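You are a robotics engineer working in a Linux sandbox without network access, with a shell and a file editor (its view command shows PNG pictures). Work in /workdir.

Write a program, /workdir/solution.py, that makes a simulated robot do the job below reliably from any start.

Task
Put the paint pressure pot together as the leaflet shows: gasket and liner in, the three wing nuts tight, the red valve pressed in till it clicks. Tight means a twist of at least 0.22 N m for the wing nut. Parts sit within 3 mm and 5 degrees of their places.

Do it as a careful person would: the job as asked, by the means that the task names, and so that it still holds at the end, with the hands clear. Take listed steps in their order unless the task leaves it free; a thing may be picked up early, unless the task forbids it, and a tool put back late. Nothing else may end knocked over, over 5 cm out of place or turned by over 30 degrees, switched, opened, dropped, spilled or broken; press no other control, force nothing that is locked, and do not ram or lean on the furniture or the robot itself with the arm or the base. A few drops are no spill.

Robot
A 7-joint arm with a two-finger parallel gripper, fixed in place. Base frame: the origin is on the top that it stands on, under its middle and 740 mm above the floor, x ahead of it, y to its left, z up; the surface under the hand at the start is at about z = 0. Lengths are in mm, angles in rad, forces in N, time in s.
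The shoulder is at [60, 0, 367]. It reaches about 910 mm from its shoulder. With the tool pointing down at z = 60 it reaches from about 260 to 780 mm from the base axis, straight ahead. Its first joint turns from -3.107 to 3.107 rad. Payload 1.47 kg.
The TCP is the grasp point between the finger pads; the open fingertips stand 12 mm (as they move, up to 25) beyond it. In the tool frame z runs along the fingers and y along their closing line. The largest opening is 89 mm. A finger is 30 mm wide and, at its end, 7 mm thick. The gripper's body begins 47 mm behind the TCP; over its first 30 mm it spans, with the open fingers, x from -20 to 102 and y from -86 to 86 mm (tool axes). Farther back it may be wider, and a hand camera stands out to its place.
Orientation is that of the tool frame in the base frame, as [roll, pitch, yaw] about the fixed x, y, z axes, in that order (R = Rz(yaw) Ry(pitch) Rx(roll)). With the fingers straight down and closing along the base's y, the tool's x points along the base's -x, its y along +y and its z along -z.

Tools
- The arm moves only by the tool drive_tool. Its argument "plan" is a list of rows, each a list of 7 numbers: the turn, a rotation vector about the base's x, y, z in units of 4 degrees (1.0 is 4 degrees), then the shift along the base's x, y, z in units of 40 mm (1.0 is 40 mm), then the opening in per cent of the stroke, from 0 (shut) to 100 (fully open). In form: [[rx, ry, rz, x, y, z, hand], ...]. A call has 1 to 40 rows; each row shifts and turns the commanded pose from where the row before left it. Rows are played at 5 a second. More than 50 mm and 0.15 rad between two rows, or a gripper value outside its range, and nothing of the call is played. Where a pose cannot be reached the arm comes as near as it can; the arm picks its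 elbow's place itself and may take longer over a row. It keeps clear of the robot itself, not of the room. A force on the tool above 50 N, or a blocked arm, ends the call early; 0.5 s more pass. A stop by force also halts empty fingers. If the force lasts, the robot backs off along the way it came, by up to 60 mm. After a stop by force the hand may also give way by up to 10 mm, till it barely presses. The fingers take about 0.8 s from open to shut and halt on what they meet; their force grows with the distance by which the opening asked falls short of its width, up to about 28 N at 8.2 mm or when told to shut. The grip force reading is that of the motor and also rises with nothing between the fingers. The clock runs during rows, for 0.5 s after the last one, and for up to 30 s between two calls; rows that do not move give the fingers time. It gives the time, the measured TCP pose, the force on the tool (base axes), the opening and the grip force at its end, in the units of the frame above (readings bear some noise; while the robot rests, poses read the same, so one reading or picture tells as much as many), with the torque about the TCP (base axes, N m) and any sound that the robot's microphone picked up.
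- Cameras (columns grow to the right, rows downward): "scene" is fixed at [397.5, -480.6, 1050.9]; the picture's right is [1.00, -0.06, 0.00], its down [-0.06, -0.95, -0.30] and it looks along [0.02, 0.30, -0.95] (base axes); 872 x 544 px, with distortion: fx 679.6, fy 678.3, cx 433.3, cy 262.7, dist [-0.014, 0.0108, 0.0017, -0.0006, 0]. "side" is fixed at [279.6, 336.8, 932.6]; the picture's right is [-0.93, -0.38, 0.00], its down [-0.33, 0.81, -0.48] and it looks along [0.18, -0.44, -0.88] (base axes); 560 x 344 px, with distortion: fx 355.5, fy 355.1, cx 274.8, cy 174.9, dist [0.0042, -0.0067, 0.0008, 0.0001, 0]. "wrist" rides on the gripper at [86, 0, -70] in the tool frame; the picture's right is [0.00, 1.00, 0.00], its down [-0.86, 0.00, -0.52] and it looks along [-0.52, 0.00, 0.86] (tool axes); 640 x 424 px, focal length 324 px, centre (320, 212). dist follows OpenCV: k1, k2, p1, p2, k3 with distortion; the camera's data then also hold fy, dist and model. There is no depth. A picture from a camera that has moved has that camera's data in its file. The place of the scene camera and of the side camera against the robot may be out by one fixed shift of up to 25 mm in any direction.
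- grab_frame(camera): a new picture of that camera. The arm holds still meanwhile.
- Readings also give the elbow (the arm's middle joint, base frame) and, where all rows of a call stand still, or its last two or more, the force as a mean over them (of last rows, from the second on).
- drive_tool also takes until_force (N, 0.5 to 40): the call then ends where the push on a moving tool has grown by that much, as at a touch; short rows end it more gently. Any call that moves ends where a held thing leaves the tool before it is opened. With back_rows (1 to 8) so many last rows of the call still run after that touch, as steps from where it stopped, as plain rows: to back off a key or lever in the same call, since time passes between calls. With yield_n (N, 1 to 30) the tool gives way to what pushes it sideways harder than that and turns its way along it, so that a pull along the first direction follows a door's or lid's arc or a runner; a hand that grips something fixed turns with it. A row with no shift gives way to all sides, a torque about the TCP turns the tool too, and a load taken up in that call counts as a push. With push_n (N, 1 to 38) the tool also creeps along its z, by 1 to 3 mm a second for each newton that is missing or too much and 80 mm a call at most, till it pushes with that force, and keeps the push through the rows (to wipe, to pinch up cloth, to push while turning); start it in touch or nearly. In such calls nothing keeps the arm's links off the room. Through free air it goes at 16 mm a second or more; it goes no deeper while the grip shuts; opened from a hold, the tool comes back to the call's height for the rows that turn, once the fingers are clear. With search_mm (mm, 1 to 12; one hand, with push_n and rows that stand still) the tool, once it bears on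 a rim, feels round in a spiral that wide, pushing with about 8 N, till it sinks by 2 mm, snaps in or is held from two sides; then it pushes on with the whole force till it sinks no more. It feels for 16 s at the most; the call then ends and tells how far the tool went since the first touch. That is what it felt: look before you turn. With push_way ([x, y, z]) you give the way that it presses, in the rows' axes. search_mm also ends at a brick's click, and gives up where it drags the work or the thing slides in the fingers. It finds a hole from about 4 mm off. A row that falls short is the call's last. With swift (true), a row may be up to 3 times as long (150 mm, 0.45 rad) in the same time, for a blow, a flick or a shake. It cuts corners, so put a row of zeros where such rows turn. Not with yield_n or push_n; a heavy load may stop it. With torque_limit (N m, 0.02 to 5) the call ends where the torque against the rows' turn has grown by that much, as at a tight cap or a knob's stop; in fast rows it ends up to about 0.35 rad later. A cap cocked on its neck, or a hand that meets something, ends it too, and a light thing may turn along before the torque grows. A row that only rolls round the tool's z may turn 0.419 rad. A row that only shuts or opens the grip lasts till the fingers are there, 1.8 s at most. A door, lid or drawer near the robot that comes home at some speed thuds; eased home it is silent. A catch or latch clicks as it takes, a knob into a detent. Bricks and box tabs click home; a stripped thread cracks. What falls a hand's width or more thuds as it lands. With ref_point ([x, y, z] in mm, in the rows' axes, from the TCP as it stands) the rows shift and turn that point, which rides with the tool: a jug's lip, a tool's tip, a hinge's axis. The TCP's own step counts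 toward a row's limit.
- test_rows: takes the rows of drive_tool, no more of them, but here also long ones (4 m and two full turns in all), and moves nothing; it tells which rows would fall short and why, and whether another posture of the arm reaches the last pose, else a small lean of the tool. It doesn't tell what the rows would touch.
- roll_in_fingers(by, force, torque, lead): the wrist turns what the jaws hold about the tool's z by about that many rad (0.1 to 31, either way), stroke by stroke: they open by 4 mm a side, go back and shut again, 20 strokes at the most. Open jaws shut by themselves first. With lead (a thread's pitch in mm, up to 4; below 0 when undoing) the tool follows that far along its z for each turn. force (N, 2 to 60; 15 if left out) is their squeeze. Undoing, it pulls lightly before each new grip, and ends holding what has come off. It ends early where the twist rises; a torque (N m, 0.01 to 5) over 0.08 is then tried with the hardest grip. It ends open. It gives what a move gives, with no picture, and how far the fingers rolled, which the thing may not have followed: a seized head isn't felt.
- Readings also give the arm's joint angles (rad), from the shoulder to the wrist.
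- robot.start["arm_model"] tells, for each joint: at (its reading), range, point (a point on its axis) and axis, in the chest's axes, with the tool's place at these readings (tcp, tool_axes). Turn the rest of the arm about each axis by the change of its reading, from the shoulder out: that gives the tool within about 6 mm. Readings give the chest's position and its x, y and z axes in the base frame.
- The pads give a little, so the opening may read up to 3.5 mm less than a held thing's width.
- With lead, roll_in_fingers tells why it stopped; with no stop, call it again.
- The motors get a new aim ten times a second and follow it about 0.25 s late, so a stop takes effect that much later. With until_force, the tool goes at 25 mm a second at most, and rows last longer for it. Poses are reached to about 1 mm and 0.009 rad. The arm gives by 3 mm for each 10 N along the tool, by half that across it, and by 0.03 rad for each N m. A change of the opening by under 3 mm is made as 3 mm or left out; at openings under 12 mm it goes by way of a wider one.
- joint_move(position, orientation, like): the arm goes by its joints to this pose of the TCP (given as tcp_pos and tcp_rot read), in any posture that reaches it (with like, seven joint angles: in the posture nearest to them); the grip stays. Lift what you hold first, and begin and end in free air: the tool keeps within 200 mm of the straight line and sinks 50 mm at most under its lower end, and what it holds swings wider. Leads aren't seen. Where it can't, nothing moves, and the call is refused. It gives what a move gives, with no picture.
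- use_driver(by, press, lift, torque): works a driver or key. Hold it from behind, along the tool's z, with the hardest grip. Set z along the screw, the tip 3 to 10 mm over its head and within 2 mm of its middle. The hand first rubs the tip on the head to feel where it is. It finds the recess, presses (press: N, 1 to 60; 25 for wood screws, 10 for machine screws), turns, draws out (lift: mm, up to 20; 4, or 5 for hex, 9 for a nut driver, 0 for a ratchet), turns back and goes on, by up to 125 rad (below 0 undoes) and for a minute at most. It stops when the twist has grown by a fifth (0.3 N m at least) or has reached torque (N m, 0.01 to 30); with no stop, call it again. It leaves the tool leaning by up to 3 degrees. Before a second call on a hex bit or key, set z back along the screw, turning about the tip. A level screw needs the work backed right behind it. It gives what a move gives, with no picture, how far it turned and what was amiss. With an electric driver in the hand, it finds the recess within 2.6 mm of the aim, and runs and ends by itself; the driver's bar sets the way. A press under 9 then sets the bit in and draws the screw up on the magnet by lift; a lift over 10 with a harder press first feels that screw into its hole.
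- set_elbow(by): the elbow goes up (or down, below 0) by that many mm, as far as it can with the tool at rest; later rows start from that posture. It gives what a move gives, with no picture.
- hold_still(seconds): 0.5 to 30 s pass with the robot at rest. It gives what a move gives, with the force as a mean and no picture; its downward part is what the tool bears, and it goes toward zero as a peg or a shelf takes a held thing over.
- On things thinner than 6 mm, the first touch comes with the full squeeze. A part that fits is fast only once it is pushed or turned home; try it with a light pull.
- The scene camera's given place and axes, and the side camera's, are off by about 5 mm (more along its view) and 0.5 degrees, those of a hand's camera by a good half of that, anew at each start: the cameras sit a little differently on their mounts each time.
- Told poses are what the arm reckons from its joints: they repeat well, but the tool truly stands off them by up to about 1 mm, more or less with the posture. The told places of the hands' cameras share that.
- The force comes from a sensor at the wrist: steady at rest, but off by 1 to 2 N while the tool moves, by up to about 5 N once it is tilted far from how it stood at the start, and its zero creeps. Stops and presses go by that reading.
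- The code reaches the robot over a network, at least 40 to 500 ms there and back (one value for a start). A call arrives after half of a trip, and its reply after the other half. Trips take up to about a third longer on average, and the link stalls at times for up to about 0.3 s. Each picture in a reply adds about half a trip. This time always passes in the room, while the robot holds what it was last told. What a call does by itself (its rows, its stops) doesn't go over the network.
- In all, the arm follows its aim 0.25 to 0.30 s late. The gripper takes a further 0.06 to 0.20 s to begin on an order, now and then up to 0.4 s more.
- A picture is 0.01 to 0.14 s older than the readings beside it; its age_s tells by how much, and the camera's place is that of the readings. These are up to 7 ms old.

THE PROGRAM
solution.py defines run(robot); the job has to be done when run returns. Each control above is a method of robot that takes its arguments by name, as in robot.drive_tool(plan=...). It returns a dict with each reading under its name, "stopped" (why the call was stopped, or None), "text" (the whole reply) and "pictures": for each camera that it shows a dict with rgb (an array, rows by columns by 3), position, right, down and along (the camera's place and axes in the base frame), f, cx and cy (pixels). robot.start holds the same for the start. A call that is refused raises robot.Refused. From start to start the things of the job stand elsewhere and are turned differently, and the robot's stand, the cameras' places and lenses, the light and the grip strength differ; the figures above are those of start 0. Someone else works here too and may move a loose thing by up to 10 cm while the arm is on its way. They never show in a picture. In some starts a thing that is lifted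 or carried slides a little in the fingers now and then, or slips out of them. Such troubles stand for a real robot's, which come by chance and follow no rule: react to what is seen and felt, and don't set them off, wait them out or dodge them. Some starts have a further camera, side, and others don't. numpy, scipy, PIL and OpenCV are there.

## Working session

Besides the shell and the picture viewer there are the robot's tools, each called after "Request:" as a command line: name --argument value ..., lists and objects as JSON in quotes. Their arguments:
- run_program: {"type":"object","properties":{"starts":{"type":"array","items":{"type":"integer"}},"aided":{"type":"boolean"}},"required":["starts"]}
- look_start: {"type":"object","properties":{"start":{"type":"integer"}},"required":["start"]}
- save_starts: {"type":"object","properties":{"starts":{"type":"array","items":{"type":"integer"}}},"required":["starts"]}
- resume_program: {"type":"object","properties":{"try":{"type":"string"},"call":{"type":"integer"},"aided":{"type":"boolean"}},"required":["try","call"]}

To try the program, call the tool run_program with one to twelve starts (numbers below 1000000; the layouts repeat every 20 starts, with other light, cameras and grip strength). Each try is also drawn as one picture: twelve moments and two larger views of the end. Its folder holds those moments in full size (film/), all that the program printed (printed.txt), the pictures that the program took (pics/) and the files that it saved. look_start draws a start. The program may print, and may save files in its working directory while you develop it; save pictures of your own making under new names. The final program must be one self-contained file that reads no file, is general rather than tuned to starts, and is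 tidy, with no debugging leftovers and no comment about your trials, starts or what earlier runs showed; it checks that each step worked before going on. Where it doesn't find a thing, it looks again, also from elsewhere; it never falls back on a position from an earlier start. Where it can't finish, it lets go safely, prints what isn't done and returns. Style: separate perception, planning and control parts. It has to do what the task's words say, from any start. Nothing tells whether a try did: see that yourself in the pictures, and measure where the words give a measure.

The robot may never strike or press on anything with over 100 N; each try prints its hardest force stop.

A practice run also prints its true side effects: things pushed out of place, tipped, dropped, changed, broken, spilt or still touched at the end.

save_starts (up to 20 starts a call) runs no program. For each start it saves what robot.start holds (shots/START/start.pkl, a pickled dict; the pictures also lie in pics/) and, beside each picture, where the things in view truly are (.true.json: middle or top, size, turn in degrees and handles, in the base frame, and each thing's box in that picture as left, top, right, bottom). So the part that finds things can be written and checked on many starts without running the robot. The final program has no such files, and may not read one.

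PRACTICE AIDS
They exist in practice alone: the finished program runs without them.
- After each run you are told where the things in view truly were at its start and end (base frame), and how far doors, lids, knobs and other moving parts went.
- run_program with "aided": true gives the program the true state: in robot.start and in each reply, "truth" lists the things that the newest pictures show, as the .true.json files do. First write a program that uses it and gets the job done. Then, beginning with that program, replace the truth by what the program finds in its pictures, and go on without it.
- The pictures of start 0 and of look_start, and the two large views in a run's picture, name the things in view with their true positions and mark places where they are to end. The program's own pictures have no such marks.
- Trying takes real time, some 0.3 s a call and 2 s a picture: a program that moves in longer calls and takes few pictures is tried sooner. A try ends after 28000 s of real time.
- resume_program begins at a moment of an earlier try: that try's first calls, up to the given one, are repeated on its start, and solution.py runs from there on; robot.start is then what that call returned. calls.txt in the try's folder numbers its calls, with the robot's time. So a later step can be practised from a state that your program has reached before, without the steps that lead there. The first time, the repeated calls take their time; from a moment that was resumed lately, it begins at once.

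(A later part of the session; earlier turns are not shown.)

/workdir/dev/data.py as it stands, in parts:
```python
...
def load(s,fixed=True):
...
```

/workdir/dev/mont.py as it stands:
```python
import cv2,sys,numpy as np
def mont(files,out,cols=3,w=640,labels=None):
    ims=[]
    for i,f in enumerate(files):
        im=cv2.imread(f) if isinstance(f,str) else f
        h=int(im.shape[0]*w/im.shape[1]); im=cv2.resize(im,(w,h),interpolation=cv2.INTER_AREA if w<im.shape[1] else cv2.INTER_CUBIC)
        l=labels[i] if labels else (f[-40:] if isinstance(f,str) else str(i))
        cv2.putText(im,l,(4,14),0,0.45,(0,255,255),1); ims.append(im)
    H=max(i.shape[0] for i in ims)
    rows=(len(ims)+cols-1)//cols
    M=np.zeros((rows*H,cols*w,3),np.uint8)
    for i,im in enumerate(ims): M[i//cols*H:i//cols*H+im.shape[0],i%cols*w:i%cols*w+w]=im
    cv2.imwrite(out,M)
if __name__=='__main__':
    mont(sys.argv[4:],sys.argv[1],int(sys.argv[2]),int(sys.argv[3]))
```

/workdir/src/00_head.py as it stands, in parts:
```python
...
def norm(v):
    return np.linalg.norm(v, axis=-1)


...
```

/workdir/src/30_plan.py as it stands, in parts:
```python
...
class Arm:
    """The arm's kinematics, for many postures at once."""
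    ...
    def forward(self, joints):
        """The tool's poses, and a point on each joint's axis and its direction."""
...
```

View /workdir/tmp/a.png

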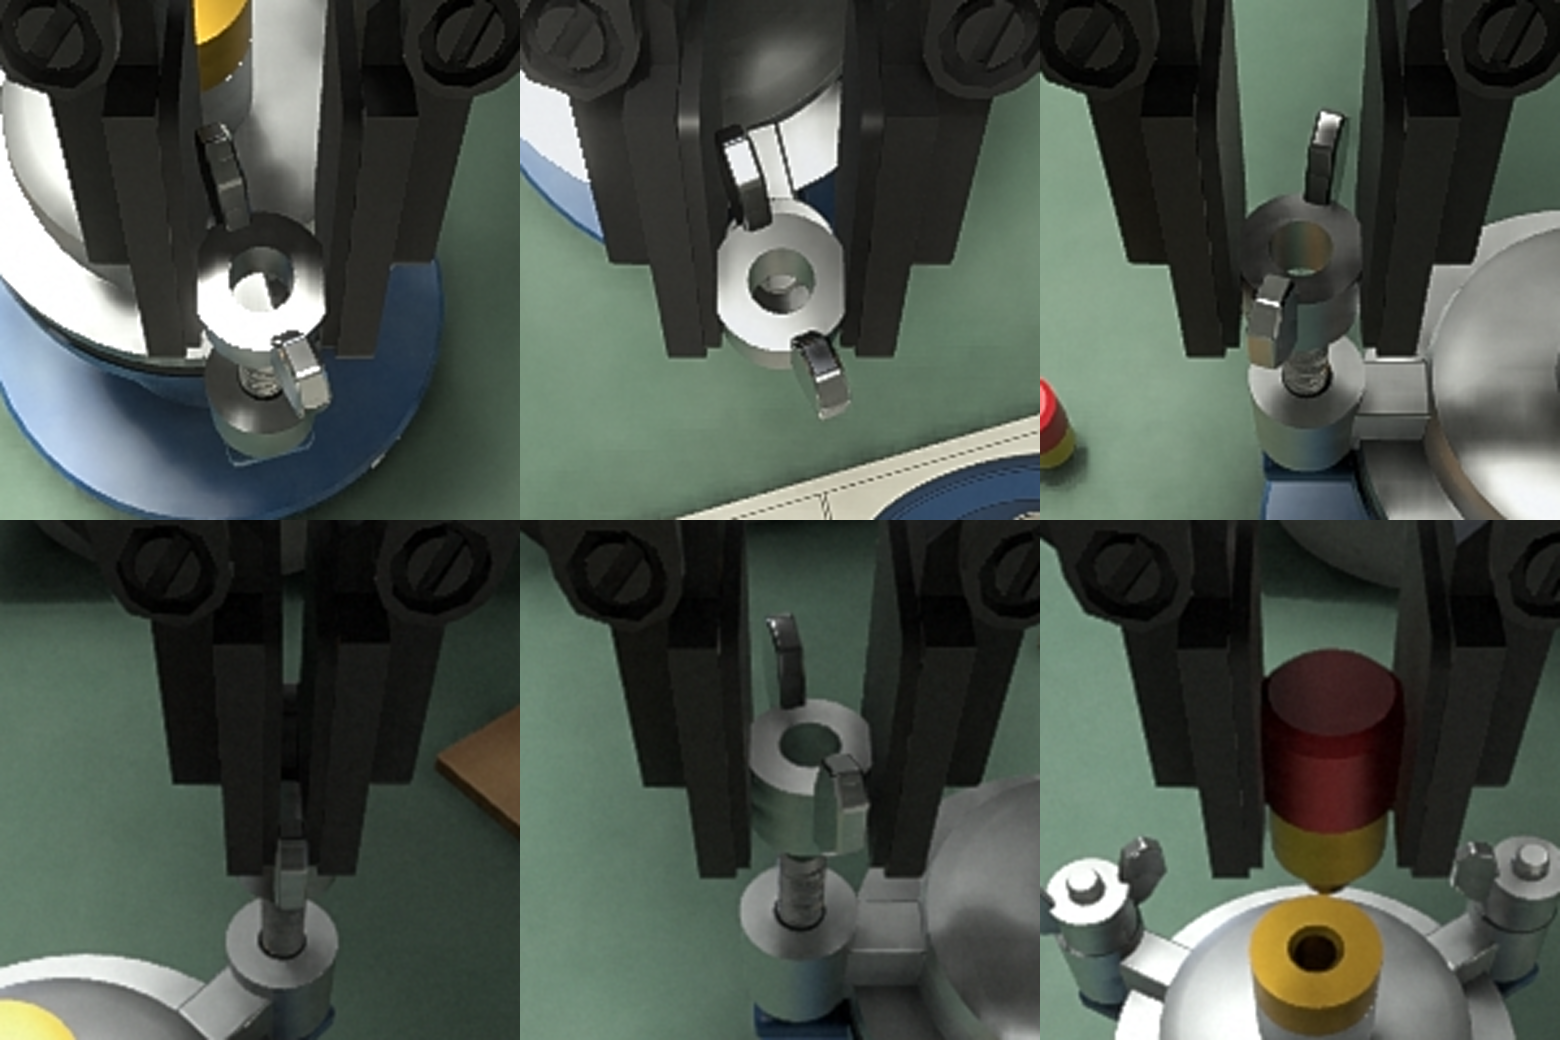

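```bash
cd /workdir; python3 - <<'E'
import pickle,numpy as np
np.set_printoptions(suppress=True,precision=2,linewidth=200)
s,log=pickle.load(open('runs/019_start2/log.pkl','rb'))
for i in list(range(425,435))+list(range(458,470)):
    n,k,o=log[i]
    if isinstance(o,str): print(i+1,n,{a:np.round(b,2) for a,b in k.items()},o); continue
    if n=='grab_frame': continue
    print(i+1,n,np.round(k.get('like',[]),2),o['time_s'],o['tcp_pos'],o['tcp_rot'],np.array(o['joint angles']),o['gripper_width'],o['stopped'])
import collections
for run in ('019_start2','019_start9'):
    s,log=pickle.load(open(f'runs/{run}/log.pkl','rb'))
    d=[np.abs(np.array(k['like'])-o['joint angles']).max() for n,k,o in log if n=='joint_move' and not isinstance(o,str)]
    e=[np.linalg.norm(np.array(k['position'])-o['tcp_pos']) for n,k,o in log if n=='joint_move' and not isinstance(o,str)]
    print(np.percentile(d,[50,90,99,100]),np.percentile(e,[50,90,99,100]))
    t=0; T=collections.Counter(); N=collections.Counter()
    for n,k,o in log:
        if isinstance(o,str) or 'time_s' not in o: N[n]+=1; continue
        T[n]+=o['time_s']-t; N[n]+=1; t=o['time_s']
    print(T,N)
print(log[737][2].keys(), log[738][2].keys())
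E
```

```text
426 joint_move [-0.85  0.51  1.41  2.42 -0.94 -0.08  0.2 ] 675.2 [455.2, 372.8, 315.0] [-3.114, -0.869, 1.104] [-0.86  0.51  1.42  2.43 -0.91 -0.09  0.17] 16.8 None
427 joint_move [-0.01  0.34  0.71  2.14 -0.47  0.52 -0.64] 677.2 [486.7, 344.0, 214.2] [2.908, -0.129, 1.674] [-0.01  0.34  0.7   2.14 -0.47  0.52 -0.64] 16.8 None
428 joint_move [ 0.83  0.16 -0.    1.86 -0.    1.12 -1.48] 679.1 [410.4, 380.7, 320.3] [3.138, 0.0, 2.299] [ 0.8   0.16  0.03  1.86 -0.01  1.11 -1.47] 16.8 None
429 joint_move [ 0.83  0.33  0.    2.02 -0.    0.79 -1.48] 680.3 [411.2, 380.9, 195.4] [-3.138, 0.002, 2.306] [ 0.78  0.33  0.05  2.02 -0.02  0.8  -1.46] 16.8 None
431 joint_move [ 0.7   0.51 -0.    1.74  0.    0.89  0.07] 683.0 [504.5, 370.6, 194.8] [-3.142, 0.003, 0.63] [ 0.69  0.51  0.01  1.74 -0.    0.89  0.07] 16.8 None
433 joint_move [ 0.43  0.44  0.03  2.41 -0.86 -0.65  0.32] 686.8 [455.6, 374.1, 203.6] [-3.093, -0.869, 1.047] [ 0.43  0.43  0.03  2.41 -0.87 -0.64  0.33] 16.8 None
434 joint_move [ 0.34  0.57  0.15  2.41 -0.69 -0.7   0.1 ] 687.9 [455.6, 373.8, 163.5] [-3.091, -0.876, 1.049] [ 0.33  0.57  0.17  2.41 -0.69 -0.69  0.09] 16.8 None
435 drive_tool [] 689.7 [455.5, 373.2, 151.8] [-3.093, -0.877, 1.049] [ 0.34  0.6   0.16  2.41 -0.67 -0.71  0.06] 16.8 stopped in row 6: the force on the tool changed by as much as was asked; the commanded pose now lies on the row's line, as far along as the tool got
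459 joint_move [ 0.42  0.44  0.03  2.39 -0.9  -0.64  0.35] 712.7 [456.2, 375.3, 204.6] [-3.091, -0.869, 1.054] [ 0.39  0.43  0.07  2.4  -0.89 -0.63  0.33] 16.8 None
460 joint_move [ 0.69  0.51 -0.    1.74  0.    0.89  0.07] 715.5 [505.4, 370.2, 195.0] [3.14, 0.0, 0.625] [ 0.68  0.51  0.02  1.74 -0.01  0.89  0.08] 16.8 None
462 joint_move [ 0.83  0.33  0.    2.02 -0.    0.79 -1.48] 718.2 [410.8, 380.8, 195.1] [3.14, -0.002, 2.299] [ 0.79  0.33  0.04  2.02 -0.02  0.79 -1.46] 16.8 None
464 joint_move {'position': array([456.18, 374.01, 204.28]), 'like': array([ 0.41,  0.43,  0.04,  2.38, -0.95, -0.61,  0.36]), 'orientation': array([-3.13, -0.85,  1.12])} it found no way there; nothing moved
465 drive_tool [] 725.5 [411.8, 381.0, 65.8] [3.14, 0.0, 2.299] [ 0.78  0.61  0.05  2.04 -0.06  0.5  -1.44] 16.8 stopped in row 8: the force on the tool changed by as much as was asked; the commanded pose now lies on the row's line, as far along as the tool got
466 drive_tool [] 726.5 [410.8, 381.0, 65.9] [3.14, 0.0, 2.299] [ 0.78  0.61  0.05  2.04 -0.06  0.49 -1.43] 26.9 None
467 drive_tool [] 727.7 [411.3, 381.2, 110.8] [3.14, 0.0, 2.299] [ 0.76  0.5   0.06  2.05 -0.05  0.59 -1.44] 26.9 None
468 drive_tool [] 728.7 [410.5, 380.6, 110.9] [3.14, 0.0, 2.304] [ 0.76  0.5   0.06  2.05 -0.05  0.59 -1.44] 36.0 None
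469 drive_tool [] 730.0 [410.9, 380.8, 155.2] [3.14, 0.0, 2.304] [ 0.75  0.4   0.08  2.05 -0.05  0.69 -1.44] 36.0 None
470 drive_tool [] 731.4 [411.3, 380.2, 156.2] [3.138, 0.0, 2.304] [ 0.75  0.4   0.08  2.05 -0.05  0.69 -1.45] 88.7 None
[0.02 0.06 0.24 0.39] [0.58 1.08 1.88 2.09]
Counter({'drive_tool': 430.59999999999974, 'joint_move': 334.5000000000002}) Counter({'drive_tool': 271, 'joint_move': 126, 'grab_frame': 90})
[0.03 0.1  0.31 0.36] [0.56 0.96 1.5  2.16]
Counter({'drive_tool': 737.7000000000003, 'joint_move': 420.60000000000036, 'hold_still': 72.09999999999945}) Counter({'drive_tool': 469, 'joint_move': 164, 'grab_frame': 129, 'hold_still': 67})
dict_keys(['stopped', 'text', 'time_s', 'tcp_pos', 'tcp_rot', 'ft_force', 'moment', 'gripper_width', 'grip_force', 'joint angles', 'elbow', 'chest position', 'chest axes', 'truth', 'pictures']) dict_keys(['stopped', 'text', 'taken', 'truth', 'pictures'])
```

```bash
cd /workdir; cat > tmp/a.py <<'E'
exec(open('/workdir/dev/data.py').read())
s,log=pickle.load(open('runs/019_start2/log.pkl','rb')); arm=Arm(s)
j=np.array(s['joint angles']); out=[]
for i,(n,k,o) in enumerate(log):
    if n=='joint_move':
        p=arm.forward(np.linspace(j,k['like'],30))[0][:,:3,3]; out.append((round(min(p[0,2],p[-1,2])-p[:,2].min()),i+1,isinstance(o,str)))
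    if not isinstance(o,str) and 'joint angles' in o: j=np.array(o['joint angles'])
print(sorted(out)[::-1][:8])
E
python3 tmp/a.py; cat dev/t_plan.py dev/t_hard.py
```

```text
[(19, 433, False), (18, 460, False), (17, 478, False), (13, 464, True), (8, 482, False), (2, 259, False), (1, 474, False), (1, 427, False)]
from data import *
PARTS={GASKET:GASKET_PART,LINER:LINER_PART,LID:LID_PART,NUT:NUT_PART,VALVE:VALVE_PART}
def bench_of(s):
    f=f'/workdir/tmp/bench{s}.pkl'; M={m.name:m for m in(POT,GASKET,LINER,LID,NUT,VALVE,LID_BOARD,GASKET_BOARD,LEAFLET)}
    if not os.path.exists(f):
        vs,T=load(s); b=Bench(); b.map_mat(vs[:9])
        for t in T:
            if t.t['tilt']:
                c=np.array(t.t['centre'],float); cv=[v for v in vs[9:] if norm(v.project(c)[0]-v.centre)<70]; F=Finder(cv,[])
                t.pose=F.refine(t.model,F.find(t.model,around(c,60),(0,9,18),np.r_[0,t.model.tilts],peaks=2)[0].pose,2).pose
        pickle.dump((b.mat,[(t.model.name,t.pose) for t in T]),open(f,'wb'))
    b=Bench(); b.mat,T=pickle.load(open(f,'rb'))
    for n,p in T:
        t=Thing(M[n],p,1)
        if t.model is POT: b.pot=t
        elif t.model in PARTS: b.loose.append(t)
        else: b.fixtures.append(t)
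    return b
def describe(arm,t,tr):
    if tr is None: return 'NONE'
    a,c=t.pose@tr.grasp,tr.goal@tr.grasp; q=arm.solve(np.array([a,c]))[0]
    return 'w%.0f cost %.2f lean %.0f/%.0f tipz %.1f j7 %.1f/%.1f j3 %.1f/%.1f lift %s'%(tr.handle.width,tr.cost,lean_of(a)/DEG,lean_of(c)/DEG,apply(tr.grasp,EZ*fingertip(tr.handle.width))[2],q[0,6],q[1,6],q[0,2],q[1,2],tr.lift.round())
if __name__=='__main__':
  for s in [int(a) for a in sys.argv[1:]] or ALL:
    b=bench_of(s); start=pickle.load(open(f'/workdir/shots/{s}/start.pkl','rb')); arm=Arm(start); print(s); k=0
    for m,part in PARTS.items():
        for t in [t for t in b.loose if t.model is m]:
            seat=b.pot.pose@(STUDS[k] if m is NUT else pose())@pose(EZ*part.seat); k+=m is NUT
            t0=time.time(); P=Planner(arm,b.mat,b.things(t)); vp=P.viewpoints(t,3,arm.at,hand_balls(STROKE)); t1=time.time()
            for _ in range(3):
                tr=P.to_seat(part,t,seat); print('  ',m.name.split()[-1],'vp',(lean_of(vp)/DEG).round(),'%.1fs %.1fs'%(t1-t0,time.time()-t1),describe(arm,t,tr),flush=True)
                if tr: break
                tr=P.to_mat(part,t); print('  ',m.name.split()[-1],'MAT %.1fs'%(time.time()-t1),describe(arm,t,tr),tr and tr.goal[:3,3])
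                if not tr: break
                t.pose=tr.goal
            t.pose=seat if m is not NUT else shifted(seat,-7.5*EZ)
from data import *
ims=[]
for s,m,tag in((36,NUT,'nut'),(31,NUT,'nut'),(27,LID,'lid'),(35,LID,'lid'),(12,LID,'lid'),(23,LID,'lid')):
    vs,T=load(s); t=[t for t in T if t.model is m and t.t['tilt']][0]; c=np.array(t.t['centre'],float)
    cv=[v for v in vs if v.tag.startswith(tag) and norm(v.project(c)[0]-v.centre)<70]
    t0=time.time(); F=Finder(cv,[]); fits=F.find(m,((c[0]-60,c[0]+60),(c[1]-60,c[1]+60)),(0,9,18),np.r_[0,m.tilts],peaks=2)
    f=F.refine(m,fits[0].pose,2)
    print(s,len(cv),'%.1f'%(time.time()-t0),[round(x.support,2) for x in fits],f.support,tilt(f.pose)/DEG,apply(f.pose,t.off),c,'low',f.hull[:,2].min(),'up',f.pose[2,:3],'axis',f.pose[:3,2])
    ims+=[overlay(v,[f],330) for v in cv[:2]]
mont(ims,'tmp/a.jpg',4,330)
```

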